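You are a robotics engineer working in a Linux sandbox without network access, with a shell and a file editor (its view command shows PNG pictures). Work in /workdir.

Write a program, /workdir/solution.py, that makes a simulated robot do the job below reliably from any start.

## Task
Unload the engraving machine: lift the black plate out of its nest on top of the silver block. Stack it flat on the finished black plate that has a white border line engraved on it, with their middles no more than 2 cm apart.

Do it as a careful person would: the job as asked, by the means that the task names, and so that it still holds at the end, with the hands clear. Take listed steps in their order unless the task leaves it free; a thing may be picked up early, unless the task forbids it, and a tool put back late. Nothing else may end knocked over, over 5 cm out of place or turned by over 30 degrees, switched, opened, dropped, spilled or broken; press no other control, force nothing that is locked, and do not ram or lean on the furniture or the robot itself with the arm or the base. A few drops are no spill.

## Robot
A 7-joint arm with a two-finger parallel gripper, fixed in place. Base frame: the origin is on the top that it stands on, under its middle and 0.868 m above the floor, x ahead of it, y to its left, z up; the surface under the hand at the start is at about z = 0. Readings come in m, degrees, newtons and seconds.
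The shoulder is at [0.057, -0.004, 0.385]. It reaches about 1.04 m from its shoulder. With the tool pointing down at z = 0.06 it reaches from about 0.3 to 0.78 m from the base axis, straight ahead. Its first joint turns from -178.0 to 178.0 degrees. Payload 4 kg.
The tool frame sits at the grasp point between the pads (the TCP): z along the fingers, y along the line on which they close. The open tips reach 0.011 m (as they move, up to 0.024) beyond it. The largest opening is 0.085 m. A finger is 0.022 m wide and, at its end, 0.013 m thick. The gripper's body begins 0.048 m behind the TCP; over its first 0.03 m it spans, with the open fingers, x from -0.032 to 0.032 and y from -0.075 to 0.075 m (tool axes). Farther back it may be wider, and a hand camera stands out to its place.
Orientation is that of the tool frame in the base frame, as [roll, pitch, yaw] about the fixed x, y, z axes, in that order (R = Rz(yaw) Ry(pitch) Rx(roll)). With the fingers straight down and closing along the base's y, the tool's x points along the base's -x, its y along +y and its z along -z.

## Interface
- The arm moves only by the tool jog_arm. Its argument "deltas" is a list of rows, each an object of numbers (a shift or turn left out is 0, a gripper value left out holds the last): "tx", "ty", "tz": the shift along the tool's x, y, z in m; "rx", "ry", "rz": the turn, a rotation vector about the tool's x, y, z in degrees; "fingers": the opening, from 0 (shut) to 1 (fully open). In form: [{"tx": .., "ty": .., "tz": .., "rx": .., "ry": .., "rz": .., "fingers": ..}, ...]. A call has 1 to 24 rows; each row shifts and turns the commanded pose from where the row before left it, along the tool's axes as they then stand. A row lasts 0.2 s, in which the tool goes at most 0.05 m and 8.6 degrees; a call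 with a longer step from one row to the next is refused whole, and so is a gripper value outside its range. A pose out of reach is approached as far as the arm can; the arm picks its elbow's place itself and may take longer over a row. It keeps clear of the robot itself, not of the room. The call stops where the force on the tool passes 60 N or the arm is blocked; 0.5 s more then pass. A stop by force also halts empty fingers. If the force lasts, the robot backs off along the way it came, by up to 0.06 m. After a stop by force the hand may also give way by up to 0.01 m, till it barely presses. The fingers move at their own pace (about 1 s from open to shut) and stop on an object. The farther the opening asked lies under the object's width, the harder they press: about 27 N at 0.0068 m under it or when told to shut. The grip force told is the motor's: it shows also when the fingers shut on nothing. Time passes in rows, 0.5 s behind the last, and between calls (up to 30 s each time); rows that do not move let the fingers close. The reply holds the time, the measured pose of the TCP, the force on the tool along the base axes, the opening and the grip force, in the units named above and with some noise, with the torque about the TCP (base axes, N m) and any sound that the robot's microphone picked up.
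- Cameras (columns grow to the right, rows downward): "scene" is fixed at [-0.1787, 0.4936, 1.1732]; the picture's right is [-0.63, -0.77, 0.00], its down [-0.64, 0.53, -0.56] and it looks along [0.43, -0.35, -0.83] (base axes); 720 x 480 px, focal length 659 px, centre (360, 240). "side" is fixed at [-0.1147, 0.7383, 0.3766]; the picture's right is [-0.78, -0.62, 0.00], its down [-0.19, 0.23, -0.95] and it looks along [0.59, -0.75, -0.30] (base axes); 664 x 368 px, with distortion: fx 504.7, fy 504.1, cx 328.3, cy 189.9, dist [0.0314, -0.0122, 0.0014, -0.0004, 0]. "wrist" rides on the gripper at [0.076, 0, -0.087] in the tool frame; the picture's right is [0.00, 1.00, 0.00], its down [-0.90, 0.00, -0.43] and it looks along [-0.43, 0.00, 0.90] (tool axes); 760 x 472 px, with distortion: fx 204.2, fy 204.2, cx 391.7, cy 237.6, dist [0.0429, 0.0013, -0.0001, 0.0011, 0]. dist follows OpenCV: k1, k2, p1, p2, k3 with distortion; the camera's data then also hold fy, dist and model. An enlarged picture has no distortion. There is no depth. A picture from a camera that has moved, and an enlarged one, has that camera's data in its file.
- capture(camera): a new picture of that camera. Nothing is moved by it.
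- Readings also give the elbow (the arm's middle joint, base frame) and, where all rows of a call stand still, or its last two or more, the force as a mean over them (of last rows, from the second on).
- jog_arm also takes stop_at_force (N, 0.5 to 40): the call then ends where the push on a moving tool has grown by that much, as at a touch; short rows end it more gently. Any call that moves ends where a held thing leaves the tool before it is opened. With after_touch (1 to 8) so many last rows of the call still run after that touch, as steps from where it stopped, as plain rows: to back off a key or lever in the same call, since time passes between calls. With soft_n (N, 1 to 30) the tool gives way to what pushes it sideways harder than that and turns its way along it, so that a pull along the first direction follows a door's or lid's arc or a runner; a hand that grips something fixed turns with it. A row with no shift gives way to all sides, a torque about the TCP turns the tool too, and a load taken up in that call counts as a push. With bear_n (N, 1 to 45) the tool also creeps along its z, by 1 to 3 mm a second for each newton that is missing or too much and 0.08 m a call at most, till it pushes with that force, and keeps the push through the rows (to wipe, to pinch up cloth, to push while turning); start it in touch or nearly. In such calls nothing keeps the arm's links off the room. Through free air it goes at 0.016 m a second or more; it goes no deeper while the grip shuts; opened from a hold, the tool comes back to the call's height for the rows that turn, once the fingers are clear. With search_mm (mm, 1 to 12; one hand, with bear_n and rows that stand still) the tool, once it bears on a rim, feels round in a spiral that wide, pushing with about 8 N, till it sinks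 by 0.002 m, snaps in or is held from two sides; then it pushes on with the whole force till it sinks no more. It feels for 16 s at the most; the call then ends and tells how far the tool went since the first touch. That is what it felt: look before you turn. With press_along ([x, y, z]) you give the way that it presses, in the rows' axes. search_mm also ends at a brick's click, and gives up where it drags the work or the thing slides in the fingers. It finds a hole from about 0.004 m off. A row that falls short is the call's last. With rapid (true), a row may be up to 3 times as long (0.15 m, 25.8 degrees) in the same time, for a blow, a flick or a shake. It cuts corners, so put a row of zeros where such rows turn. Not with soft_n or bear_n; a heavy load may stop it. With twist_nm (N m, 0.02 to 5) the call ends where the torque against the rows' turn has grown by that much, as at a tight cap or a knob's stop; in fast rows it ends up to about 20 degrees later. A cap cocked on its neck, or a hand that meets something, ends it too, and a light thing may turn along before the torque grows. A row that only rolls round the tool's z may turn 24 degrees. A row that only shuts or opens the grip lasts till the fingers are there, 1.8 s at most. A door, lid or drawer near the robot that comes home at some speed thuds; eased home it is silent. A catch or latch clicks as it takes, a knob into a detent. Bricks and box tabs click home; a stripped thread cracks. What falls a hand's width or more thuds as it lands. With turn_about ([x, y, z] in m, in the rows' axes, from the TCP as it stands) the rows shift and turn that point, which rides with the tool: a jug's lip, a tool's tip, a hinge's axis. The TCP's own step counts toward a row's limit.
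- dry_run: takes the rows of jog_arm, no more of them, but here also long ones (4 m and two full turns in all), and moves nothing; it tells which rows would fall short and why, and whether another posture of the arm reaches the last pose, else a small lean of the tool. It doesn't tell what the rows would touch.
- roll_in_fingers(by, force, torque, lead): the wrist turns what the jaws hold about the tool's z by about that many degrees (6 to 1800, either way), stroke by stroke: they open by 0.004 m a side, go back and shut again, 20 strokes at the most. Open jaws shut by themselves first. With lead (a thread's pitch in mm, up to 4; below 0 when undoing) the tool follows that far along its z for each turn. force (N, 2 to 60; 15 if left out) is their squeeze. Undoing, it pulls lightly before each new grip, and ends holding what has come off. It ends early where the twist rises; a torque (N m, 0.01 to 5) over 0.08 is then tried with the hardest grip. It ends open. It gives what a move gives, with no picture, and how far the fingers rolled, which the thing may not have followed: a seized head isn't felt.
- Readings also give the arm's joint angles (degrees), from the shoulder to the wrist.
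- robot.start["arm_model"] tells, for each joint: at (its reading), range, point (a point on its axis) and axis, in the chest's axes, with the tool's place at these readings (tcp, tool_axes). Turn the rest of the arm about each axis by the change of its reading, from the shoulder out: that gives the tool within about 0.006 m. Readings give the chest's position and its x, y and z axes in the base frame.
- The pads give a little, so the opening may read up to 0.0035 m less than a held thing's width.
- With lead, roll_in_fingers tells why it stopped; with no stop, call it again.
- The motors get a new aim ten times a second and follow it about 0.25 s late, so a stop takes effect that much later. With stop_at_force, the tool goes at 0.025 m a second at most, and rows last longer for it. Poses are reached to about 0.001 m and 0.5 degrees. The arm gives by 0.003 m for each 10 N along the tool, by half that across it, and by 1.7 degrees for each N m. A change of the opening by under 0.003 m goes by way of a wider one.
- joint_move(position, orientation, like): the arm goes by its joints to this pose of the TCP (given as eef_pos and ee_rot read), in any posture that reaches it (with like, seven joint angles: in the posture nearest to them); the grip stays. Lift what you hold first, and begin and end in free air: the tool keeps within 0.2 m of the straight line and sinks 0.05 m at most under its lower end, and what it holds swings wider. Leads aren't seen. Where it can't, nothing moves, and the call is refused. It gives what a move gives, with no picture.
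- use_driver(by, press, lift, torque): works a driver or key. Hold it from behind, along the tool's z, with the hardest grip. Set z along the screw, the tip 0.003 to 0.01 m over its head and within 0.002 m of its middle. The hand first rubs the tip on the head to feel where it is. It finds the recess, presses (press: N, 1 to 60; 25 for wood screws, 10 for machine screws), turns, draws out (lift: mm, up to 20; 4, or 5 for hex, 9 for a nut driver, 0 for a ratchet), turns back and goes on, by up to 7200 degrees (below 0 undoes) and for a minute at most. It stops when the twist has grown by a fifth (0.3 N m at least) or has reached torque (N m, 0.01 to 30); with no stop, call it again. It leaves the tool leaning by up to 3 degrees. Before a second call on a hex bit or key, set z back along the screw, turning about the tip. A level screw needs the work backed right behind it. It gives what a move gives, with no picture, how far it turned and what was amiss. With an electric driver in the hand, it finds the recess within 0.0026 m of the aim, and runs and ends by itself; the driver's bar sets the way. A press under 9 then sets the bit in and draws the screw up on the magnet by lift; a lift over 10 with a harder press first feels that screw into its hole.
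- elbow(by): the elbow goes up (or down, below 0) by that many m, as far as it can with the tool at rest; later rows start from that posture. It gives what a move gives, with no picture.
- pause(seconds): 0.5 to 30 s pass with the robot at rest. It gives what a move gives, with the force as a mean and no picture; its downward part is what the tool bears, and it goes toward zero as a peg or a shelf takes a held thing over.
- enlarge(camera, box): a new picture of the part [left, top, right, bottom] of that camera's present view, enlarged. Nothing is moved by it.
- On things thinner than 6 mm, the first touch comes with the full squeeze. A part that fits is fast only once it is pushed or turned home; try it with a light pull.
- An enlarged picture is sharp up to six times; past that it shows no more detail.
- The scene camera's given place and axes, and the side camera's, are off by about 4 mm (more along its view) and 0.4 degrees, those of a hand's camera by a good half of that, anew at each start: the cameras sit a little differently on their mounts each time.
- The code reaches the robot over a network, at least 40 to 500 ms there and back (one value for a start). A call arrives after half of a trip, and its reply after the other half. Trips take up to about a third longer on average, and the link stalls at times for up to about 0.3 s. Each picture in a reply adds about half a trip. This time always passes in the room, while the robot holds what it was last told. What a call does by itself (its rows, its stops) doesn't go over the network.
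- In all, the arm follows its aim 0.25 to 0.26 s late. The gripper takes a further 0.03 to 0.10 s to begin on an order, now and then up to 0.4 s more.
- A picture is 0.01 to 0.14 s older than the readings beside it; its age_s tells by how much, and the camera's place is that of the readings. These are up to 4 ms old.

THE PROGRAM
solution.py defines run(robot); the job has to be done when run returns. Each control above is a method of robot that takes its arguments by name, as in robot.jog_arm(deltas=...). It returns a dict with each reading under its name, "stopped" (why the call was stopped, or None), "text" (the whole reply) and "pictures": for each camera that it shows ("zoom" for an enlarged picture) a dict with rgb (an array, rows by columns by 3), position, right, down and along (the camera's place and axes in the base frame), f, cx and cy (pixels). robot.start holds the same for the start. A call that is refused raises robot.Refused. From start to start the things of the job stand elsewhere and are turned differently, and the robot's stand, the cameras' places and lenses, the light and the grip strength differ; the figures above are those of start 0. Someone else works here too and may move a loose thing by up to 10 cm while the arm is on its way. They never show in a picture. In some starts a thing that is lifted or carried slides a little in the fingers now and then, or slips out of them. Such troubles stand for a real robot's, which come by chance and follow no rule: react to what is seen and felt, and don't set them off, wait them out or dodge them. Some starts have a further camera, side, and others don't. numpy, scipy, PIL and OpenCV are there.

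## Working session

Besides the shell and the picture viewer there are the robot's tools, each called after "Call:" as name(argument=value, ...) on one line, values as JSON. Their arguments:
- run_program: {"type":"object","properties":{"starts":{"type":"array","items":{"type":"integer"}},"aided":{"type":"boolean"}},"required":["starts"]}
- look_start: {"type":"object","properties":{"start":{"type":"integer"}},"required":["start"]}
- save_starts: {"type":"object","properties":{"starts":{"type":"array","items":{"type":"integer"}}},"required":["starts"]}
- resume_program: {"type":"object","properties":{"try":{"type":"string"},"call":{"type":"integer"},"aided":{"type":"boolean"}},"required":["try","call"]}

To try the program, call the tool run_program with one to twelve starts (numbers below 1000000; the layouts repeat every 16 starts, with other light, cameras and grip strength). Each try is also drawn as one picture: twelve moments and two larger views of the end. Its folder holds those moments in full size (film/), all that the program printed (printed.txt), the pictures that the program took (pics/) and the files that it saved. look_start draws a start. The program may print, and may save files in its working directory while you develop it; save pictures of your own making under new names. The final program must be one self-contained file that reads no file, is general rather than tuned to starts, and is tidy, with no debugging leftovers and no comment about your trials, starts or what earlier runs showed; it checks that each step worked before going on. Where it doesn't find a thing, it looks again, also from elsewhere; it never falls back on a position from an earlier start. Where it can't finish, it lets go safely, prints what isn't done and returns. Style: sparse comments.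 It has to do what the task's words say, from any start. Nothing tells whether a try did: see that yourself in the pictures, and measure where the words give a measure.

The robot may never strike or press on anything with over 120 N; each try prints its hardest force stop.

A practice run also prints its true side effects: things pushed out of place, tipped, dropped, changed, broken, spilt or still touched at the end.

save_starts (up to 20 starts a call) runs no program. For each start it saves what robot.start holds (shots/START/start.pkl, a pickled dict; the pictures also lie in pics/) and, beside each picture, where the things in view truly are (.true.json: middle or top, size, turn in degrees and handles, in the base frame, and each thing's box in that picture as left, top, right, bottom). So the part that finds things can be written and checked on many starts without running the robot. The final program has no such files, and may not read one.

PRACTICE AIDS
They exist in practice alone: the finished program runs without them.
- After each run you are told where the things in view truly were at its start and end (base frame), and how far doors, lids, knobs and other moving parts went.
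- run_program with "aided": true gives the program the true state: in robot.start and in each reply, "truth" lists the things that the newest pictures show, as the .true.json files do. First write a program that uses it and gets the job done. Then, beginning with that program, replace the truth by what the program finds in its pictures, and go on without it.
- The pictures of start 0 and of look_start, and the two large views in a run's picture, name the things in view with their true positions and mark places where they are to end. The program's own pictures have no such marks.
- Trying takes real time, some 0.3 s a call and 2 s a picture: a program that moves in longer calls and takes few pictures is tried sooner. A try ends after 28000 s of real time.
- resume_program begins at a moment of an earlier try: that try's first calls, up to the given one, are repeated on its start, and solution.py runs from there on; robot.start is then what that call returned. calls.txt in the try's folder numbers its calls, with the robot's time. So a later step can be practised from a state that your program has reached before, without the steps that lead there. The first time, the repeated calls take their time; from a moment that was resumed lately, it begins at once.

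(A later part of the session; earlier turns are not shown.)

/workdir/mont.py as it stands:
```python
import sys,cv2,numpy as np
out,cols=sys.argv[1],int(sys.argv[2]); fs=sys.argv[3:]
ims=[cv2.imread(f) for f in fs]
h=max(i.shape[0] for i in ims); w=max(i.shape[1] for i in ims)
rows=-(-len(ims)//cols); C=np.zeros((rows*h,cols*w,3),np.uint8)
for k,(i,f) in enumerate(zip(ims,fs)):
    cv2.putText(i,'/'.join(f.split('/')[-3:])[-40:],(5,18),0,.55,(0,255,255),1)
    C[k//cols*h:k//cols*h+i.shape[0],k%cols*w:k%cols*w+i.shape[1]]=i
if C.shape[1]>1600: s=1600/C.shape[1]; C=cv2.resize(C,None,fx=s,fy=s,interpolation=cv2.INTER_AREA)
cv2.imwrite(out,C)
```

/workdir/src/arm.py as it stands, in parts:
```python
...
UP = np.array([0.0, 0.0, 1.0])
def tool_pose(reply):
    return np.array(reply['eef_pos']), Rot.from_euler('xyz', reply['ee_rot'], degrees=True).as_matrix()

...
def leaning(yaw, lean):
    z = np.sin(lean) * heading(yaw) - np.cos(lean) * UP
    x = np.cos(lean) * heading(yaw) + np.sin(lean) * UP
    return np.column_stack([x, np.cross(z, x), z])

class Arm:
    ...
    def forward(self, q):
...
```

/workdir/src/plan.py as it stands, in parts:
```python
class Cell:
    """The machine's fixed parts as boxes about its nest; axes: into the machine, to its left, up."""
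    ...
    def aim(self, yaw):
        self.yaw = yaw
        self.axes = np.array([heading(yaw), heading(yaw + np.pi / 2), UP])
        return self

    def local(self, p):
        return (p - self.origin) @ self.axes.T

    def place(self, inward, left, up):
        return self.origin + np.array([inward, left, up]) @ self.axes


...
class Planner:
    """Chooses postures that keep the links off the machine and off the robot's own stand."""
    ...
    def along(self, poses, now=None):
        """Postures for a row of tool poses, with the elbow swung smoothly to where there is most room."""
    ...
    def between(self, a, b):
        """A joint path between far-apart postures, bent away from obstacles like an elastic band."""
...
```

```bash
cd /workdir; cat > src/aided.py <<'E'

np.set_printoptions(precision=4, suppress=True, linewidth=200)
def run(robot):
    s=robot.start; arm=Arm(s)
    T={}
    def note(r):
        for t in r.get('truth',[]):
            if 'plate' in t['name'] or 'outfeed' in t['name']:
                k=(t['centre'],t['yaw'],t['tilt'])
                if t['name'] not in T or T[t['name']][0]!=k: print('   TRUE',t['name'],cell.local(np.array(t['centre'])) if cell else t['centre'],t['yaw'],t['tilt'])
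                T[t['name']]=(k,np.array(t['centre']))
    cell=None; note(s)
    cell=Cell(T['black plate'][1]).aim(np.radians(-45)); pl=Planner(arm,cell); R=leaning(cell.yaw,np.radians(45))
    st={'r':s}
    def show(n,r):
        st['r']=r
        p,RR=tool_pose(r)
        print(n,r['time'],r['stopped'] or '','p',cell.local(p),'rot',np.degrees(Rot.from_matrix(R.T@RR).as_rotvec()).round(1),'j3',r['joint angles'][2],'F',(cell.axes@r['contact_force']).round(1),'w',r['gripper_width'],r['grasp_force'],r.get('sound',''))
        if r['stopped']: print(r['text'])
        note(r)
    def jm(q,pose=None):
        _,_,p,RR=arm.forward(q[None]); p,RR=(p[0],RR[0]) if pose is None else pose
        r=robot.joint_move(position=p.tolist(),orientation=Rot.from_matrix(RR).as_euler('xyz',degrees=True).tolist(),like=np.degrees(q).tolist())
        show('jm%.0f'%np.abs(np.degrees(q)-r['joint angles']).max(),r)
    def line(pts,step=.06):
        out=[]
        for a,b in zip(pts,pts[1:]):
            n=max(1,int(np.ceil(np.linalg.norm(b-a)/step))); out+=[(a+(b-a)*k/n,R) for k in range(1,n+1)]
        return out
    def travel(*pts):
        poses=line([tool_pose(st['r'])[0],*pts]); path=pl.along(poses,np.radians(st['r']['joint angles']))
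        for q,ps in zip(path,poses): jm(q,ps)
    def jog(d,n=1,f=None,**k):
        t=tool_pose(st['r'])[1].T@d/n; row=dict(tx=t[0],ty=t[1],tz=t[2])
        if f is not None: row['fingers']=f
        r=robot.jog_arm(deltas=[row]*n,**k); show(f'jog {cell.axes@d}',r); return r
    def to(p,n=3,**k): return jog(p-tool_pose(st['r'])[0],n,**k)
    def cap(c='wrist'): note(robot.capture(camera=c))
    def zoom(box): note(robot.enlarge(camera='wrist',box=box))
    front=cell.place(-.42,-.08,.15); look=cell.place(-.13,0,.11)
    poses=[(front,R)]+line([front,look]); path=pl.along(poses)
    for q in pl.between(arm.at,path[0])[1::2]: jm(q)
    cap('scene')
    for q,ps in zip(path[1:],poses[1:]): jm(q,ps)
    cap(); zoom([272,110,512,270])
    travel(cell.place(0,0,.1))
    jog(np.zeros(3),1,f=.4)
    to(cell.place(0,0,.085))
    r=jog(-.012*UP,24,stop_at_force=2.5)
    show('pause',robot.pause(seconds=.6))
    zt=tool_pose(st['r'])[0][2]
    jog(.008*UP,2); jog(np.zeros(3),1,f=1)
    g=cell.place(-.006,0.003,zt-.0095-.003)
    to(g+.003*UP,6,stop_at_force=6); to(g); to(g)
    cap()
    jog(np.zeros(3),1,f=0); show('pause',robot.pause(seconds=.6)); cap(); zoom([212,150,572,390]); cap('side')
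    jog(.01*UP,4); cap(); jog(.03*UP,4); cap(); zoom([212,150,572,390])
    travel(cell.place(-.3,-.04,.11)); cap(); cap('scene')
    f=T['engraved plate'][1]
    travel(f+.09*cell.axes[1]+[0,0,.08]); cap(); cap('scene')
    f=T['engraved plate'][1]; f=f*[1,1,0]-.006*cell.axes[0]
    travel(f+[0,0,.06]); cap(); cap('scene')
    to(f+[0,0,g[2]-.049+.011+.005],4)
    jog(-.012*UP,24,stop_at_force=2.5); show('pause',robot.pause(seconds=.6)); cap()
    jog(np.zeros(3),1,f=1); jog(.04*UP,4); cap()
    travel(f-.1*cell.axes[0]+[0,0,.1]); cap(); cap('scene')
E
cat src/arm.py src/plan.py src/aided.py > solution.py
```

```text
(no output)
```

Call:
run_program(starts=[0], aided=true)

```text
start 0: the program ran to its end; ended at 90 s after 67 calls; force stops 0; side effects: plate was dropped, not set down; picture: runs/004_start0/film.png
truly, at the start (base frame, m): black plate middle [0.826, 0.018, 0.053], turned -135.0 degrees; engraved plate middle [0.335, 0.307, 0.008], turned -135.0 degrees; program dial middle [0.4, -0.471, 0.205], turned to 0.0 degrees (shut 0.0, open -120.0); start button middle [0.412, -0.468, 0.1], slid to -0.0 (shut 0.0, open 0.004); feed dial middle [0.333, -0.538, 0.205], turned to -60.0 degrees (shut 0.0, open -120.0); hold button middle [0.373, -0.507, 0.1], slid to -0.0 (shut 0.0, open 0.004); buffer tray middle [0.328, -0.294, 0.007], turned -135.0 degrees; reset button middle [0.334, -0.546, 0.1], slid to -0.0 (shut 0.0, open 0.004); engraving bit middle [0.199, -0.451, 0.032], turned -135.0 degrees; home button middle [0.295, -0.585, 0.1], slid to -0.0 (shut 0.0, open 0.004); infeed tray middle [0.243, -0.11, 0.007], turned -135.0 degrees; engraving bit middle [0.177, -0.474, 0.032], turned -135.0 degrees; reject tray middle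 [0.243, -0.528, 0.01], turned -135.0 degrees; bit block middle [0.165, -0.485, 0.012], turned -135.0 degrees; warm up button middle [0.256, -0.624, 0.1], slid to -0.0 (shut 0.0, open 0.004)
truly, at the end (base frame, m): black plate middle [0.567, 0.107, -0.254], turned 130.0 degrees; engraved plate middle [0.341, 0.313, 0.008], turned -135.0 degrees; outfeed tray middle [0.335, 0.307, 0.007], turned -135.0 degrees; step knob middle [0.596, 0.665, 0.133], turned to -0.0 degrees (shut 0.0, open -90.0); handwheel pendant middle [0.631, 0.617, 0.154], turned -139.0 degrees; axis knob middle [0.619, 0.645, 0.162], turned to -0.0 degrees (shut 0.0, open -135.0)
truly, parts that move: program dial turns from 0 (shut) to -120 (open) degrees: 0 at the start, 0 to 0 on the way, 0 at the end; start button slides from 0 (shut) to 4 (open) mm: -0 at the start, -0 to -0 on the way, -0 at the end; feed dial turns from 0 (shut) to -120 (open) degrees: -60 at the start, -60 to -60 on the way, -60 at the end; hold button slides from 0 (shut) to 4 (open) mm: -0 at the start, -0 to -0 on the way, -0 at the end; reset button slides from 0 (shut) to 4 (open) mm: -0 at the start, -0 to -0 on the way, -0 at the end; home button slides from 0 (shut) to 4 (open) mm: -0 at the start, -0 to -0 on the way, -0 at the end; warm up button slides from 0 (shut) to 4 (open) mm: -0 at the start, -0 to -0 on the way, -0 at the end; pendant handwheel turns from 0 (shut) to 360 (open) degrees: -0 at the start, -0 to -0 on the way, -0 at the end
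e [-0.2461 -0.1202 -0.254 ] 130.0 0
jm2 64.4  p [-0.2418 -0.0313  0.1094] rot [ 0.1 -0.1  0. ] j3 73.6 F [-0.2  0.2  0.4] w 0.0 21.6 
jm2 65.6  p [-0.3006 -0.0401  0.1105] rot [0. 0. 0.] j3 73.9 F [ 0.3 -0.1  0.2] w 0.0 22.1 
jm1 68.3  p [-0.3509 -0.0427  0.1061] rot [-0.2 -0.1  0.1] j3 60.4 F [ 0.5 -0.5 -0.9] w 0.0 21.9 
jm1 70.5  p [-0.4013 -0.0449  0.1012] rot [-0.  -0.1  0.1] j3 45.6 F [ 0.1 -0.5  0.5] w 0.0 21.9 
jm2 72.0  p [-0.4511 -0.048   0.0972] rot [ 0.1 -0.1  0.2] j3 36.7 F [ 0.1 -0.5  0.1] w 0.0 22.1 
jm2 73.4  p [-0.5018 -0.0502  0.0926] rot [-0.2  0.  -0.2] j3 26.8 F [0.4 0.4 1.3] w 0.0 22.2 
jm2 74.7  p [-0.552  -0.0527  0.0883] rot [-0.2  0.  -0.1] j3 16.7 F [-0.4  0.4  0.3] w 0.0 21.5 
jm0 76.7  p [-0.5547 -0.0973  0.0746] rot [-0.   0.  -0.1] j3 10.1 F [0.  1.3 1.2] w 0.0 22.1 
jm2 78.0  p [-0.5578 -0.1432  0.06  ] rot [-0.1  0.  -0.1] j3 7.2 F [0.8 0.5 0.3] w 0.0 22.0 
jog [ 0.0003  0.0004 -0.0256] 80.0  p [-0.5563 -0.1423  0.0353] rot [-0.1  0.1 -0.1] j3 7.7 F [0.  0.3 3.1] w 0.0 17.1 
   TRUE engraved plate [-0.5515 -0.1428  0.007 ] -135.0 0
jog [ 0.     0.    -0.012] 81.3 stopped in row 3: the force on the tool changed by as much as was asked; the commanded pose now lies on the row's line, as far along as the tool got p [-0.5564 -0.1423  0.0354] rot [-0.1  0.  -0.1] j3 7.7 F [0.4 0.  1.9] w 0.0 22.2 
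time: 81.3
eef_pos: [0.3319, 0.3108, 0.0354]
ee_rot: [179.8, -45.0, -44.8]
contact_force: [0.3, -0.3, 1.9]
moment: [0.01, -0.01, 0.0]
gripper_width: 0.0
grasp_force: 22.2
joint angles: [80.7, 66.4, 7.7, 96.2, 40.0, 51.5, -155.8]
elbow: [0.1263, 0.3792, 0.5527]
joints allow a turn about the tool's z of: [100.0, -350.0]
chest position: [0.0001, -0.0001, 0.3849]
chest axes: [[1.0, 0.0, 0.0], [0.0, 1.0, 0.0], [0.0, 0.0, 1.0]]
stopped in row 3: the force on the tool changed by as much as was asked; the commanded pose now lies on the row's line, as far along as the tool got
pause 82.6  p [-0.5576 -0.1426  0.0356] rot [-0.1  0.  -0.1] j3 7.6 F [-0.2  0.4  0.3] w 0.0 21.9 
jog [0. 0. 0.] 84.9  p [-0.5576 -0.1426  0.0357] rot [-0.1  0.  -0.1] j3 7.7 F [0.1 0.4 0.2] w 0.0852 0.0 
   TRUE engraved plate [-0.5515 -0.1344  0.008 ] -135.0 0
jog [0.   0.   0.04] 86.4  p [-0.5568 -0.1423  0.0764] rot [-0.1 -0.1 -0.1] j3 7.6 F [-0.  -0.1  0.3] w 0.0852 0.1 
jm2 88.1  p [-0.607  -0.1427  0.0881] rot [-0.1  0.  -0.1] j3 -3.0 F [ 0.1 -0.5 -0.4] w 0.0852 0.0 
jm2 89.4  p [-0.657  -0.1429  0.0999] rot [-0.1  0.  -0.1] j3 -7.7 F [ 0.2 -0.1 -0.2] w 0.0852 0.1
```

```bash
cd /workdir; sed -n 1,62p runs/004_start0/printed.txt | cut -c1-230 | grep -v '^chest\|^elbow\|^joint\|^moment\|^ee_\|^eef\|^time\|^contact\|^gr'; ls runs/004_start0/pics/*.png | xargs -n1 basename | tr '\n' ' '
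```

```text
   TRUE black plate [0.826, 0.018, 0.053] -135.0 0
   TRUE engraved plate [0.335, 0.307, 0.008] -135.0 0
jm0 12.1  p [-0.2806 -0.5402  0.2642] rot [-65.8 -24.1 113.8] j3 28.9 F [-0.8  0.3 -0.1] w 0.0854 0.0 
jm3 13.8  p [-0.3687 -0.5507  0.2577] rot [-65.2 -27.1 111.5] j3 46.8 F [ 1.  -0.3 -0.1] w 0.0854 0.2 
jm1 16.4  p [-0.4707 -0.3982  0.3084] rot [-21.6 -54.4  64.1] j3 33.5 F [0.5 0.6 0. ] w 0.0854 0.1 
   TRUE outfeed tray [-0.5515 -0.1428  0.007 ] -135.0 0
jm1 17.9  p [-0.5112 -0.3215  0.3189] rot [-15.  -50.8  47.5] j3 19.7 F [ 0.1 -0.6 -0.3] w 0.0854 0.0 
jm0 20.9  p [-0.4413 -0.2396  0.1685] rot [-22.2 -21.4  24.3] j3 24.8 F [-0.1 -0.9  0.3] w 0.0854 0.1 
jm1 22.6  p [-0.4201 -0.08    0.1505] rot [-0.2 -0.1  0.2] j3 35.4 F [ 0.4 -0.3  0.5] w 0.0854 0.1 
jm1 24.1  p [-0.3712 -0.067   0.1428] rot [-0.   0.  -0.1] j3 40.6 F [-0.1  0.1  0.1] w 0.0854 0.0 
jm0 25.5  p [-0.3231 -0.0528  0.1368] rot [ 0.1  0.  -0.1] j3 44.7 F [ 0.4 -1.1 -0.2] w 0.0854 0.1 
jm0 26.7  p [-0.2751 -0.04    0.1297] rot [ 0.1 -0.1 -0.1] j3 45.0 F [0.2 0.6 0.4] w 0.0854 0.1 
jm0 27.8  p [-0.2263 -0.0265  0.1231] rot [ 0.1 -0.1 -0.1] j3 45.0 F [ 0.7 -0.8 -0.4] w 0.0854 0.1 
jm1 29.0  p [-0.1781 -0.0136  0.1164] rot [-0.  -0.1 -0.1] j3 45.1 F [0.7 0.8 1.2] w 0.0854 0.1 
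jm0 30.1  p [-0.1299  0.0002  0.11  ] rot [ 0.1 -0.1 -0.1] j3 45.0 F [0.1 0.3 1. ] w 0.0854 0.1 
jm3 33.1  p [-0.0867  0.      0.1066] rot [-0.4 -0.1  0.1] j3 58.7 F [-0.5  0.4 -0.1] w 0.0854 0.1 
jm3 34.8  p [-0.0431  0.0003  0.1037] rot [-0.4 -0.1  0.1] j3 68.3 F [ 0.2 -0.4  0. ] w 0.0854 0.2 
jm4 36.3  p [ 0.0001 -0.0003  0.1006] rot [-0.4 -0.1  0.1] j3 77.5 F [ 0.1 -0.6 -0.7] w 0.0854 0.1 
jog [0. 0. 0.] 38.0  p [ 0.0001 -0.0005  0.1003] rot [-0.4 -0.1  0.1] j3 77.4 F [ 0.1 -0.6 -0.7] w 0.0342 0.1 
jog [-0.0001  0.0005 -0.0153] 39.2  p [ 0.0004 -0.0007  0.0845] rot [-0.3 -0.1 -0. ] j3 76.9 F [ 0.6  0.3 -0.3] w 0.0342 0.1 
jog [ 0.     0.    -0.012] 42.5 stopped in row 13: the force on the tool changed by as much as was asked; the commanded pose now lies on the row's line, as far along as the tool got p [0.     0.0004 0.0799] rot [-0.3 -0.1  0.1] j3
stopped in row 13: the force on the tool changed by as much as was asked; the commanded pose now lies on the row's line, as far along as the tool got
   TRUE black plate [0.    0.    0.052] -135.0 0
pause 43.8  p [0.0001 0.0005 0.0799] rot [-0.3 -0.1  0.1] j3 76.7 F [ 0.6 -0.4 -0.1] w 0.0342 0.0 
jog [0.    0.    0.008] 44.9  p [0.0006 0.0016 0.0883] rot [-0.3 -0.1  0.1] j3 76.9 F [0.4 0.5 1.1] w 0.0342 0.1 
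   TRUE black plate [0.    0.    0.053] -135.0 0
jog [0. 0. 0.] 46.4  p [0.0002 0.0013 0.0878] rot [-0.1 -0.1 -0.2] j3 76.6 F [-0.4  0.5 -1.2] w 0.0852 0.2 
jog [-0.0062  0.0017 -0.0174] 48.3  p [-0.0062  0.0023  0.0712] rot [-0.1 -0.1 -0.2] j3 76.1 F [ 0.2 -0.2  0.5] w 0.0852 0.0 
jog [ 0.0002  0.0007 -0.0038] 49.5  p [-0.0063  0.0033  0.0671] rot [-0.1 -0.1 -0.2] j3 76.1 F [-0.9  0.1 -0.4] w 0.0852 0.1 
jog [ 0.0003 -0.0003  0.0003] 50.8  p [-0.0062  0.0025  0.0676] rot [-0.2 -0.1 -0.1] j3 76.0 F [ 0.4 -0.4  0.5] w 0.0852 0.1 
jog [0. 0. 0.] 53.1  p [-0.006   0.0001  0.0673] rot [-0.6 -0.3 -0.1] j3 76.1 F [ 0.2 -4.2  0.2] w 0.0599 26.6 
pause 54.3  p [-0.006   0.0001  0.0673] rot [-0.6 -0.3 -0.1] j3 76.1 F [ 0.1 -4.2 -0.7] w 0.0599 26.8 
jog [0.   0.   0.01] 56.6  p [-0.0057  0.0029  0.077 ] rot [-0.3 -0.2 -0. ] j3 76.2 F [ 0.6 -0.8 -0.8] w 0.0599 26.8 
   TRUE black plate [0.     0.0028 0.062 ] -135.0 0
   TRUE black plate [0.     0.0028 0.063 ] -135.0 0
jog [0.   0.   0.03] 58.4  p [-0.0059  0.0035  0.1062] rot [-0.3 -0.2 -0. ] j3 76.4 F [-0.1 -0.6 -0.7] w 0.0599 26.9 
   TRUE black plate [0.     0.0028 0.091 ] -135.0 0
   TRUE black plate [-0.0007  0.0035  0.091 ] -135.0 0
jm0 60.6  p [-0.0648 -0.0052  0.107 ] rot [-0.1 -0.2 -0. ] j3 74.8 F [-0.6  0.1 -1.5] w 0.0599 26.7 
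   TRUE black plate [-0.0594 -0.0057  0.087 ] -135.0 0
jm2 61.8  p [-0.1241 -0.0132  0.1083] rot [ 0.  -0.2  0. ] j3 73.5 F [0.2 0.4 0.5] w 0.0514 0.9 
   TRUE black plate [-0.2333 -0.0481 -0.172 ] 154.0 70
jm8 62.8 the held thing left the tool; the commanded pose is now the measured one p [-0.1295 -0.0131  0.1061] rot [ 0.1 -0.4 -0.1] j3 72.7 F [-2.5  1.9  0.4] w 0.0 21.9 
000_scene.png 000_side.png 000_wrist.png 009_scene.png 017_wrist.png 018_zoom.png 035_wrist.png 038_wrist.png 039_zoom.png 040_side.png 043_wrist.png 045_wrist.png 046_zoom.png 053_wrist.png 054_scene.png 061_wrist.png 062_scene.png 065_wrist.png 066_scene.png 070_wrist.png 074_wrist.png 077_wrist.png 078_scene.png 
```

```bash
cd /workdir; d=runs/004_start0/pics; python3 mont.py pics/m.png 2 $d/018_zoom.png $d/038_wrist.png $d/039_zoom.png $d/046_zoom.png
```

```text
(no output)
```

View /workdir/pics/m.png

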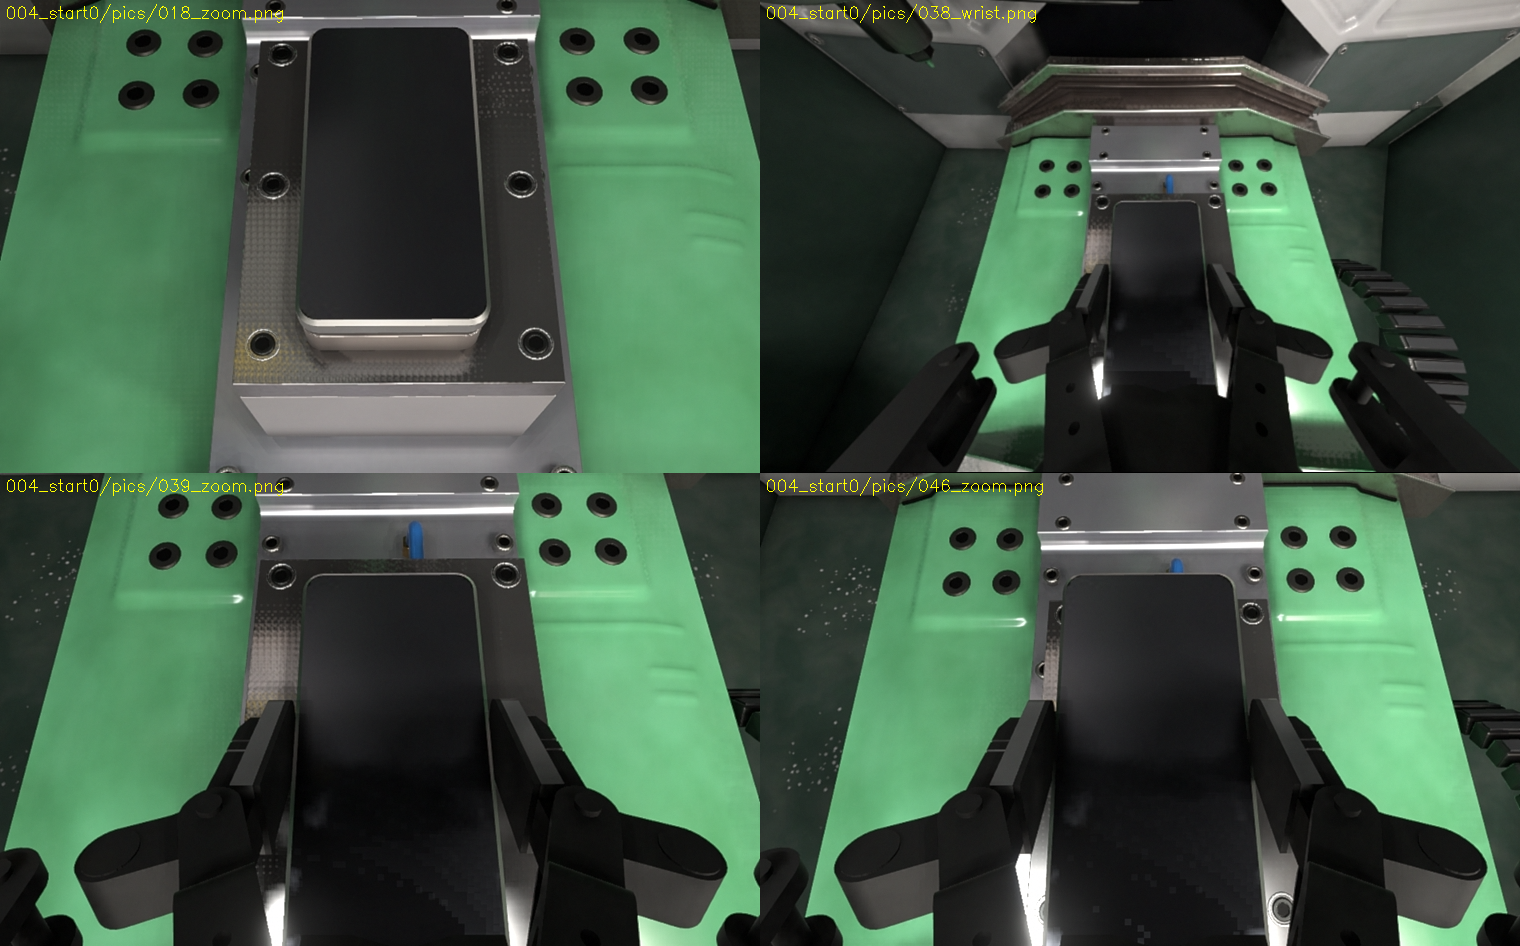

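```bash
cd /workdir; python3 - <<'E'
s=open('src/aided.py').read()
s=s.replace("def run(robot):\n","""def run(robot):
    log=open('log.txt','w')
    def print(*a): log.write(' '.join(map(str,a))+'\\n'); log.flush()
""")
s=s.replace("        if r['stopped']: print(r['text'])\n        note(r)\n","""        note(r)
        if st.get('held'):
            c=T['black plate'][1]; print('        rel',(cell.axes@(c-p)*1000).round(1),T['black plate'][0][1:])
            if r['gripper_width']<.04: raise StopIteration
""")
s=s.replace("{r['stopped'] or ''}","").replace("r['stopped'] or ''","(r['stopped'] or '')[:30]")
s=s.replace("    jog(.01*UP,4); cap()","    st['held']=1; jog(.01*UP,4); cap()").replace("    jog(np.zeros(3),1,f=1); jog(.04*UP,4)","    st['held']=0; jog(np.zeros(3),1,f=1); jog(.04*UP,4)")
s=s.replace("def run(robot):","def run(robot):\n    try: run2(robot)\n    except StopIteration: print('LOST')\ndef run2(robot):")
s=s.replace("g=cell.place(-.006,0.003,","g=cell.place(-.006,0.0,")
open('src/aided.py','w').write(s)
E
cat src/arm.py src/plan.py src/aided.py > solution.py
```

```text
(no output)
```

Call:
run_program(starts=[1,3,5,8], aided=true)

```text
start 1: the program ran to its end; ended at 58 s after 39 calls; force stops 0; side effects: plate was dropped, not set down; picture: runs/005_start1/film.png
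truly, at the start (base frame, m): black plate middle [0.79, -0.017, 0.053], turned -135.0 degrees; engraved plate middle [0.296, 0.268, 0.008], turned -135.0 degrees; pendant handwheel middle [0.602, 0.578, 0.197], turned to -0.0 degrees (shut 0.0, open 360.0); handwheel pendant middle [0.595, 0.582, 0.154], turned -139.0 degrees; axis knob middle [0.584, 0.61, 0.162], turned to -0.0 degrees (shut 0.0, open -135.0); outfeed tray middle [0.296, 0.268, 0.007], turned -135.0 degrees; step knob middle [0.561, 0.629, 0.133], turned to -0.0 degrees (shut 0.0, open -90.0); sliding guard middle [0.635, 0.274, 0.679], slid to 0.45 (shut 0.0, open 0.45)
truly, at the end (base frame, m): black plate middle [0.652, 0.002, -0.039], turned 133.0 degrees; engraved plate middle [0.296, 0.268, 0.008], turned -135.0 degrees; machine table middle [0.822, -0.052, -0.067], slid to 0.0 (shut 0.0, open 0.228); spindle nose middle [1.037, -0.016, 0.074], turned to 0.0 degrees (shut 0.0, open 360.0); spindle head middle [1.048, -0.047, 0.369], slid to -0.0 (shut 0.0, open 0.06)
truly, parts that move: pendant handwheel turns from 0 (shut) to 360 (open) degrees: -0 at the start, -0 to -0 on the way, -0 at the end; axis knob turns from 0 (shut) to -135 (open) degrees: -0 at the start, -0 to -0 on the way, -0 at the end; step knob turns from 0 (shut) to -90 (open) degrees: -0 at the start, -0 to -0 on the way, -0 at the end; sliding guard slides from 0 (shut) to 450 (open) mm: 450 at the start, 450 to 450 on the way, 450 at the end; machine table slides from 0 (shut) to 228 (open) mm: 0 at the start, 0 to 0 on the way, 0 at the end; spindle nose turns from 0 (shut) to 360 (open) degrees: 0 at the start, 0 to 0 on the way, 0 at the end; spindle head slides from 0 (shut) to 60 (open) mm: -0 at the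 start, -0 to -0 on the way, -0 at the end
LOST

start 3: the program ran to its end; ended at 98 s after 67 calls; force stops 0; side effects: none; picture: runs/005_start3/film.png
truly, at the start (base frame, m): black plate middle [0.79, -0.017, 0.053], turned -135.0 degrees; engraved plate middle [0.242, 0.252, 0.008], turned -135.0 degrees; pendant handwheel middle [0.602, 0.578, 0.197], turned to -0.0 degrees (shut 0.0, open 360.0); handwheel pendant middle [0.595, 0.582, 0.154], turned -139.0 degrees; outfeed tray middle [0.242, 0.252, 0.007], turned -135.0 degrees; step knob middle [0.561, 0.629, 0.133], turned to -0.0 degrees (shut 0.0, open -90.0); pendant cord middle [0.779, 0.583, 0.197]
truly, at the end (base frame, m): black plate middle [0.242, 0.253, 0.015], turned -135.0 degrees; engraved plate middle [0.242, 0.253, 0.008], turned -135.0 degrees; outfeed tray middle [0.242, 0.253, 0.007], turned -135.0 degrees
truly, parts that move: pendant handwheel turns from 0 (shut) to 360 (open) degrees: -0 at the start, -0 to -0 on the way, -0 at the end; step knob turns from 0 (shut) to -90 (open) degrees: -0 at the start, -0 to -0 on the way, -0 at the end; machine table slides from 0 (shut) to 228 (open) mm: 0 at the start, 0 to 0 on the way, 0 at the end; spindle nose turns from 0 (shut) to 360 (open) degrees: 0 at the start, 0 to 0 on the way, 0 at the end; spindle head slides from 0 (shut) to 60 (open) mm: -0 at the start, -0 to -0 on the way, -0 at the end

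start 5: the program ran to its end; ended at 83 s after 67 calls; force stops 0; side effects: none; picture: runs/005_start5/film.png
truly, at the start (base frame, m): black plate middle [0.79, -0.017, 0.053], turned -135.0 degrees; engraved plate middle [0.245, 0.25, 0.008], turned -135.0 degrees; outfeed tray middle [0.245, 0.25, 0.007], turned -135.0 degrees; infeed tray middle [0.153, -0.167, 0.007], turned -135.0 degrees
truly, at the end (base frame, m): black plate middle [0.246, 0.25, 0.015], turned -135.0 degrees; engraved plate middle [0.245, 0.251, 0.008], turned -135.0 degrees; outfeed tray middle [0.245, 0.25, 0.007], turned -135.0 degrees
truly, parts that move: pendant handwheel turns from 0 (shut) to 360 (open) degrees: -0 at the start, -0 to -0 on the way, -0 at the end; axis knob turns from 0 (shut) to -135 (open) degrees: -0 at the start, -0 to -0 on the way, -0 at the end; step knob turns from 0 (shut) to -90 (open) degrees: -0 at the start, -0 to -0 on the way, -0 at the end; machine table slides from 0 (shut) to 228 (open) mm: 0 at the start, 0 to 0 on the way, 0 at the end; spindle nose turns from 0 (shut) to 360 (open) degrees: 0 at the start, 0 to 0 on the way, 0 at the end; spindle head slides from 0 (shut) to 60 (open) mm: -0 at the start, -0 to -0 on the way, -0 at the end

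start 8: the program ran to its end; ended at 82 s after 67 calls; force stops 0; side effects: none; picture: runs/005_start8/film.png
truly, at the start (base frame, m): black plate middle [0.861, 0.124, 0.053], turned -135.0 degrees; engraved plate middle [0.355, 0.397, 0.008], turned -135.0 degrees; infeed tray middle [0.263, -0.02, 0.007], turned -135.0 degrees; outfeed tray middle [0.355, 0.397, 0.007], turned -135.0 degrees
truly, at the end (base frame, m): black plate middle [0.354, 0.397, 0.015], turned -135.0 degrees; engraved plate middle [0.354, 0.397, 0.008], turned -135.0 degrees; outfeed tray middle [0.355, 0.397, 0.007], turned -135.0 degrees
truly, parts that move: pendant handwheel turns from 0 (shut) to 360 (open) degrees: -0 at the start, -0 to -0 on the way, -0 at the end; axis knob turns from 0 (shut) to -135 (open) degrees: -0 at the start, -0 to -0 on the way, -0 at the end; step knob turns from 0 (shut) to -90 (open) degrees: -0 at the start, -0 to -0 on the way, -0 at the end; machine table slides from 0 (shut) to 228 (open) mm: 0 at the start, 0 to 0 on the way, 0 at the end; spindle nose turns from 0 (shut) to 360 (open) degrees: 0 at the start, 0 to 0 on the way, 0 at the end; spindle head slides from 0 (shut) to 60 (open) mm: -0 at the start, -0 to -0 on the way, -0 at the end
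```

```bash
cd /workdir; for s in 1 3; do echo == $s; grep -v TRUE runs/005_start$s/log.txt | sed -n '/stopped in row/,$p' | cut -c1-170 | tail -n +7; done; for s in 5 8; do echo == $s; grep rel runs/005_start$s/log.txt | tr -s ' ' | tr '\n' ';'; done
```

```text
== 1
jog [-0.0006 -0.0001 -0.0002] 48.7  p [-0.0071  0.0006  0.068 ] rot [-0.1  0.1  0.1] j3 71.0 F [ 0.1 -0.5  0.6] w 0.085 0.1 
jog [0. 0. 0.] 50.7  p [-0.0071 -0.0001  0.0678] rot [-0.3 -0.   0.1] j3 71.1 F [-0.1 -0.8  0.1] w 0.0599 29.7 
pause 51.9  p [-0.0072  0.      0.068 ] rot [-0.2  0.   0. ] j3 71.1 F [-1.6  0.1  1.1] w 0.0599 29.4 
jog [0.   0.   0.01] 53.7  p [-0.0059  0.0011  0.0781] rot [-0.3 -0.   0.1] j3 71.4 F [ 0.1  0.3 -0.6] w 0.0599 29.0 
        rel [  7.4   0.3 -15.1] (-135.0, 0)
jog [0.   0.   0.03] 55.2  p [-0.0064 -0.      0.1084] rot [-0.3 -0.   0.1] j3 72.1 F [ 0.1 -0.2 -1.6] w 0.0599 29.4 
        rel [  7.8   0.  -15.4] (-135.0, 0)
jm3 57.6 the held thing left the tool;  p [-0.0655 -0.0083  0.1088] rot [0.1 0.1 0.1] j3 72.6 F [0.6 0.1 0.5] w 0.0 25.3 
        rel [ -45.5  -75.9 -147.8] (133.0, 32)
== 3
jog [ 0.0004  0.0003 -0.0001] 53.2  p [-0.0062 -0.0003  0.0677] rot [-0.   0.  -0.1] j3 70.8 F [ 0.2 -0.2  0. ] w 0.0851 0.0 
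jog [0. 0. 0.] 55.7  p [-0.0064 -0.0001  0.0677] rot [ 0.   0.1 -0.1] j3 70.8 F [ 0.5 -0.4  0.6] w 0.06 29.5 
pause 57.1  p [-0.0064 -0.      0.0677] rot [-0.1  0.1 -0.1] j3 70.8 F [-0.5 -0.4  0.1] w 0.06 29.0 
jog [0.   0.   0.01] 59.8  p [-0.0068 -0.0014  0.0769] rot [-0.   0.  -0.1] j3 70.8 F [ 0.1 -0.3 -1.9] w 0.06 29.1 
        rel [  6.8   0.  -14.9] (-135.0, 0)
jog [0.   0.   0.03] 61.7  p [-0.0062  0.001   0.1067] rot [-0.   0.  -0.1] j3 71.8 F [-0.7 -0.8 -1.3] w 0.06 30.0 
        rel [  6.2   0.4 -14.7] (-135.0, 0)
jm3 64.0  p [-0.066  -0.0078  0.1066] rot [ 0.   0.  -0.1] j3 72.6 F [-0.1 -0.4 -1.2] w 0.06 29.7 
        rel [  5.9  -0.  -14.6] (-135.0, 0)
jm2 65.4  p [-0.1244 -0.0156  0.1076] rot [-0.1  0.  -0.1] j3 71.1 F [-0.1  0.4 -0.7] w 0.06 29.5 
        rel [  5.6   0.1 -14.6] (-135.0, 0)
jm1 66.7  p [-0.1829 -0.0231  0.1084] rot [-0.1  0.  -0.1] j3 70.9 F [ 0.8  0.1 -1. ] w 0.06 29.3 
        rel [  6.1   0.4 -15.4] (-135.0, 0)
jm0 68.0  p [-0.2409 -0.0322  0.1092] rot [ 0.   0.1 -0.1] j3 70.0 F [ 0.4  0.  -1.2] w 0.06 29.6 
        rel [  6.2  -0.4 -15.2] (-135.0, 0)
jm1 69.4  p [-0.3002 -0.0402  0.1099] rot [-0.1  0.1 -0.1] j3 70.4 F [-0.6 -0.  -0.4] w 0.06 29.7 
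        rel [  6.8  -0.1 -14.9] (-135.0, 0)
jm0 72.5  p [-0.3564 -0.053   0.105 ] rot [ 0.1  0.1 -0.3] j3 59.9 F [-0.6 -0.9 -0.9] w 0.06 28.6 
        rel [  6.4   0.  -15. ] (-135.0, 0)
jm1 74.7  p [-0.411  -0.0666  0.1009] rot [ 0.   0.1 -0.1] j3 50.6 F [ 0.6  0.6 -1.3] w 0.06 29.7 
        rel [  6.5   0.1 -14.9] (-135.0, 0)
jm2 77.0  p [-0.4666 -0.0803  0.0972] rot [-0.3  0.1  0.2] j3 36.2 F [ 0.6  0.1 -1.3] w 0.06 30.1 
        rel [  6.3   0.4 -15.2] (-135.0, 0)
jm2 79.0  p [-0.5226 -0.0936  0.0925] rot [-0.4 -0.2 -0. ] j3 16.9 F [-0.2  0.2 -0.9] w 0.06 29.5 
        rel [  6.4   0.2 -15.5] (-135.0, 0)
jm2 80.4  p [-0.5775 -0.1074  0.0881] rot [-0.2  0.2  0.1] j3 6.8 F [-0.4  0.1 -1.4] w 0.06 29.3 
        rel [  6.2  -0.1 -15.1] (-135.0, 0)
jm2 82.7  p [-0.5807 -0.1525  0.0743] rot [-0.2  0.2  0.1] j3 2.2 F [ 0.4 -0.5 -0.6] w 0.06 29.3 
        rel [  6.6  -0.2 -15.3] (-135.0, 0)
jm8 84.1  p [-0.5836 -0.1978  0.0601] rot [ 0.1  0.1 -0.3] j3 8.3 F [ 0.2  0.1 -1.1] w 0.06 29.4 
        rel [  6.6  -0.1 -15.1] (-135.0, 0)
jog [-0.0001  0.0006 -0.0256] 86.4  p [-0.5831 -0.1967  0.0339] rot [ 0.1  0.1 -0.2] j3 13.8 F [ 0.8  1.5 -1.1] w 0.06 29.5 
        rel [  6.1   0.1 -14.9] (-135.0, 0)
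jog [ 0.     0.    -0.012] 89.2 stopped in row 10: the force o p [-0.5836 -0.1968  0.0309] rot [ 0.1  0.1 -0.3] j3 16.7 F [-0.6  0.1  0.1] w 0.06 29.9 
        rel [  6.6   0.2 -14.9] (-135.0, 0)
pause 90.5  p [-0.5842 -0.197   0.031 ] rot [ 0.   0.1 -0.2] j3 16.7 F [ 1.4  0.8 -0.4] w 0.06 29.4 
        rel [  6.5  -0.3 -15. ] (-135.0, 0)
jog [0. 0. 0.] 92.3  p [-0.5842 -0.197   0.0309] rot [ 0.   0.1 -0.2] j3 16.7 F [ 0.3 -0.3  0.3] w 0.0852 0.1 
jog [0.   0.   0.04] 93.9  p [-0.5843 -0.1959  0.0698] rot [ 0.1  0.1 -0.2] j3 17.3 F [-0.3 -0.  -0.5] w 0.0852 0.1 
jm2 96.2  p [-0.6342 -0.1968  0.0851] rot [ 0.1 -0.1  0. ] j3 -2.5 F [-0.8  0.4  0.5] w 0.0852 0.0 
jm2 97.6  p [-0.6836 -0.1978  0.0996] rot [0.1 0.  0. ] j3 -7.6 F [ 0.1 -0.3  0.3] w 0.0852 0.1 
== 5
 rel [ 6.3 -0.1 -15.5] (-135.0, 0); rel [ 6.6 -0.1 -15.7] (-135.0, 0); rel [ 6.6 -0.1 -15.8] (-135.0, 0); rel [ 5.9 0.1 -15.6] (-135.0, 0); rel [ 6.1 0.3 -15.7] (-135.0, 0); rel [ 6.5 0.3 -15.7] (-135.0, 0); rel [ 6.3 -0.1 -15.8] (-135.0, 0); rel [ 6.5 -0.4 -15.9] (-135.0, 0); rel [ 6.6 -0.1 -15.1] (-135.0, 0); rel [ 6.2 0.6 -15.4] (-135.0, 0); rel [ 6.4 -0.3 -15.4] (-135.0, 0); rel [ 5.7 0.1 -15.8] (-135.0, 0); rel [ 6.4 -0.4 -15.7] (-135.0, 0); rel [ 6. 0.2 -15.4] (-135.0, 0); rel [ 6.2 -0. -15.8] (-135.0, 0); rel [ 6.4 0.1 -15. ] (-135.0, 0); rel [ 6.4 0. -15. ] (-135.0, 0);== 8
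 rel [ 6.2 -0. -15.7] (-135.0, 0); rel [ 6.6 0.6 -16. ] (-135.0, 0); rel [ 6.9 -0. -15.8] (-135.0, 0); rel [ 6.2 -0.5 -15.1] (-135.0, 0); rel [ 6.6 -0.1 -15.5] (-135.0, 0); rel [ 6.7 -0.2 -15.8] (-135.0, 0); rel [ 5.7 -0.2 -15.3] (-135.0, 0); rel [ 6.1 -0.3 -16. ] (-135.0, 0); rel [ 5.8 0. -15.7] (-135.0, 0); rel [ 6.5 0.4 -15.2] (-135.0, 0); rel [ 5.9 0.1 -15.2] (-135.0, 0); rel [ 6.2 -0.3 -15.2] (-135.0, 0); rel [ 5.9 0.1 -15.3] (-135.0, 0); rel [ 6. 0.2 -16.1] (-135.0, 0); rel [ 5.9 -0.3 -15.6] (-135.0, 0); rel [ 6.7 -0.1 -15.6] (-135.0, 0); rel [ 6.1 0.1 -15.9] (-135.0, 0);
```

```bash
cd /workdir; python3 - <<'E'
s=open('src/aided.py').read()
s=s.replace("zt-.0095-.003)","zt-.021-.003)").replace("to(g+.003*UP,6,stop_at_force=6)","to(g+.003*UP,10,stop_at_force=6)")
s=s.replace("to(f+[0,0,g[2]-.049+.011+.005],4)","to(f+[0,0,.035],4)").replace("jog(-.012*UP,24,stop_at_force=2.5); show('pause',robot.pause(seconds=.6)); cap()\n","jog(-.016*UP,24,stop_at_force=2.5); show('pause',robot.pause(seconds=.6)); cap()\n")
open('src/aided2.py','w').write(s)
E
cat src/arm.py src/plan.py src/aided2.py > solution.py
```

```text
(no output)
```

Call:
run_program(starts=[0,1,3], aided=true)

```text
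start 0: the program ran to its end; ended at 90 s after 67 calls; force stops 0; side effects: none; picture: runs/006_start0/film.png
truly, at the start (base frame, m): black plate middle [0.826, 0.018, 0.053], turned -135.0 degrees; engraved plate middle [0.335, 0.307, 0.008], turned -135.0 degrees; program dial middle [0.4, -0.471, 0.205], turned to 0.0 degrees (shut 0.0, open -120.0); start button middle [0.412, -0.468, 0.1], slid to -0.0 (shut 0.0, open 0.004); feed dial middle [0.333, -0.538, 0.205], turned to -60.0 degrees (shut 0.0, open -120.0); hold button middle [0.373, -0.507, 0.1], slid to -0.0 (shut 0.0, open 0.004); buffer tray middle [0.328, -0.294, 0.007], turned -135.0 degrees; reset button middle [0.334, -0.546, 0.1], slid to -0.0 (shut 0.0, open 0.004); engraving bit middle [0.199, -0.451, 0.032], turned -135.0 degrees; home button middle [0.295, -0.585, 0.1], slid to -0.0 (shut 0.0, open 0.004); infeed tray middle [0.243, -0.11, 0.007], turned -135.0 degrees; engraving bit middle [0.177, -0.474, 0.032], turned -135.0 degrees; reject tray middle [0.243, -0.528, 0.01], turned -135.0 degrees; bit block middle [0.165, -0.485, 0.012], turned -135.0 degrees; warm up button middle [0.256, -0.624, 0.1], slid to -0.0 (shut 0.0, open 0.004)
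truly, at the end (base frame, m): black plate middle [0.335, 0.307, 0.015], turned -135.0 degrees; engraved plate middle [0.335, 0.307, 0.008], turned -135.0 degrees; outfeed tray middle [0.335, 0.307, 0.007], turned -135.0 degrees; step knob middle [0.596, 0.665, 0.133], turned to -0.0 degrees (shut 0.0, open -90.0); handwheel pendant middle [0.631, 0.617, 0.154], turned -139.0 degrees; axis knob middle [0.619, 0.645, 0.162], turned to -0.0 degrees (shut 0.0, open -135.0)
truly, parts that move: program dial turns from 0 (shut) to -120 (open) degrees: 0 at the start, 0 to 0 on the way, 0 at the end; start button slides from 0 (shut) to 4 (open) mm: -0 at the start, -0 to -0 on the way, -0 at the end; feed dial turns from 0 (shut) to -120 (open) degrees: -60 at the start, -60 to -60 on the way, -60 at the end; hold button slides from 0 (shut) to 4 (open) mm: -0 at the start, -0 to -0 on the way, -0 at the end; reset button slides from 0 (shut) to 4 (open) mm: -0 at the start, -0 to -0 on the way, -0 at the end; home button slides from 0 (shut) to 4 (open) mm: -0 at the start, -0 to -0 on the way, -0 at the end; warm up button slides from 0 (shut) to 4 (open) mm: -0 at the start, -0 to -0 on the way, -0 at the end; pendant handwheel turns from 0 (shut) to 360 (open) degrees: -0 at the start, -0 to -0 on the way, -0 at the end

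start 1: the program ran to its end; ended at 58 s after 40 calls; force stops 0; side effects: plate tipped; plate was dropped, not set down; picture: runs/006_start1/film.png
truly, at the start (base frame, m): black plate middle [0.79, -0.017, 0.053], turned -135.0 degrees; engraved plate middle [0.296, 0.268, 0.008], turned -135.0 degrees; pendant handwheel middle [0.602, 0.578, 0.197], turned to -0.0 degrees (shut 0.0, open 360.0); handwheel pendant middle [0.595, 0.582, 0.154], turned -139.0 degrees; axis knob middle [0.584, 0.61, 0.162], turned to -0.0 degrees (shut 0.0, open -135.0); outfeed tray middle [0.296, 0.268, 0.007], turned -135.0 degrees; step knob middle [0.561, 0.629, 0.133], turned to -0.0 degrees (shut 0.0, open -90.0); sliding guard middle [0.635, 0.274, 0.679], slid to 0.45 (shut 0.0, open 0.45)
truly, at the end (base frame, m): black plate middle [0.499, 0.064, -0.228], turned 119.0 degrees; engraved plate middle [0.296, 0.268, 0.008], turned -135.0 degrees; machine table middle [0.822, -0.052, -0.067], slid to 0.0 (shut 0.0, open 0.228); spindle nose middle [1.037, -0.016, 0.074], turned to 0.0 degrees (shut 0.0, open 360.0); spindle head middle [1.048, -0.047, 0.369], slid to -0.0 (shut 0.0, open 0.06)
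truly, parts that move: pendant handwheel turns from 0 (shut) to 360 (open) degrees: -0 at the start, -0 to -0 on the way, -0 at the end; axis knob turns from 0 (shut) to -135 (open) degrees: -0 at the start, -0 to -0 on the way, -0 at the end; step knob turns from 0 (shut) to -90 (open) degrees: -0 at the start, -0 to -0 on the way, -0 at the end; sliding guard slides from 0 (shut) to 450 (open) mm: 450 at the start, 450 to 450 on the way, 450 at the end; machine table slides from 0 (shut) to 228 (open) mm: 0 at the start, 0 to 0 on the way, 0 at the end; spindle nose turns from 0 (shut) to 360 (open) degrees: 0 at the start, 0 to 0 on the way, 0 at the end; spindle head slides from 0 (shut) to 60 (open) mm: -0 at the start, -0 to -0 on the way, -0 at the end
LOST

start 3: the program ran to its end; ended at 99 s after 67 calls; force stops 0; side effects: none; picture: runs/006_start3/film.png
truly, at the start (base frame, m): black plate middle [0.79, -0.017, 0.053], turned -135.0 degrees; engraved plate middle [0.242, 0.252, 0.008], turned -135.0 degrees; pendant handwheel middle [0.602, 0.578, 0.197], turned to -0.0 degrees (shut 0.0, open 360.0); handwheel pendant middle [0.595, 0.582, 0.154], turned -139.0 degrees; outfeed tray middle [0.242, 0.252, 0.007], turned -135.0 degrees; step knob middle [0.561, 0.629, 0.133], turned to -0.0 degrees (shut 0.0, open -90.0); pendant cord middle [0.779, 0.583, 0.197]
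truly, at the end (base frame, m): black plate middle [0.243, 0.251, 0.015], turned -135.0 degrees; engraved plate middle [0.242, 0.252, 0.008], turned -135.0 degrees; outfeed tray middle [0.242, 0.252, 0.007], turned -135.0 degrees
truly, parts that move: pendant handwheel turns from 0 (shut) to 360 (open) degrees: -0 at the start, -0 to -0 on the way, -0 at the end; step knob turns from 0 (shut) to -90 (open) degrees: -0 at the start, -0 to -0 on the way, -0 at the end; machine table slides from 0 (shut) to 228 (open) mm: 0 at the start, 0 to 0 on the way, 0 at the end; spindle nose turns from 0 (shut) to 360 (open) degrees: 0 at the start, 0 to 0 on the way, 0 at the end; spindle head slides from 0 (shut) to 60 (open) mm: -0 at the start, -0 to -0 on the way, -0 at the end
```

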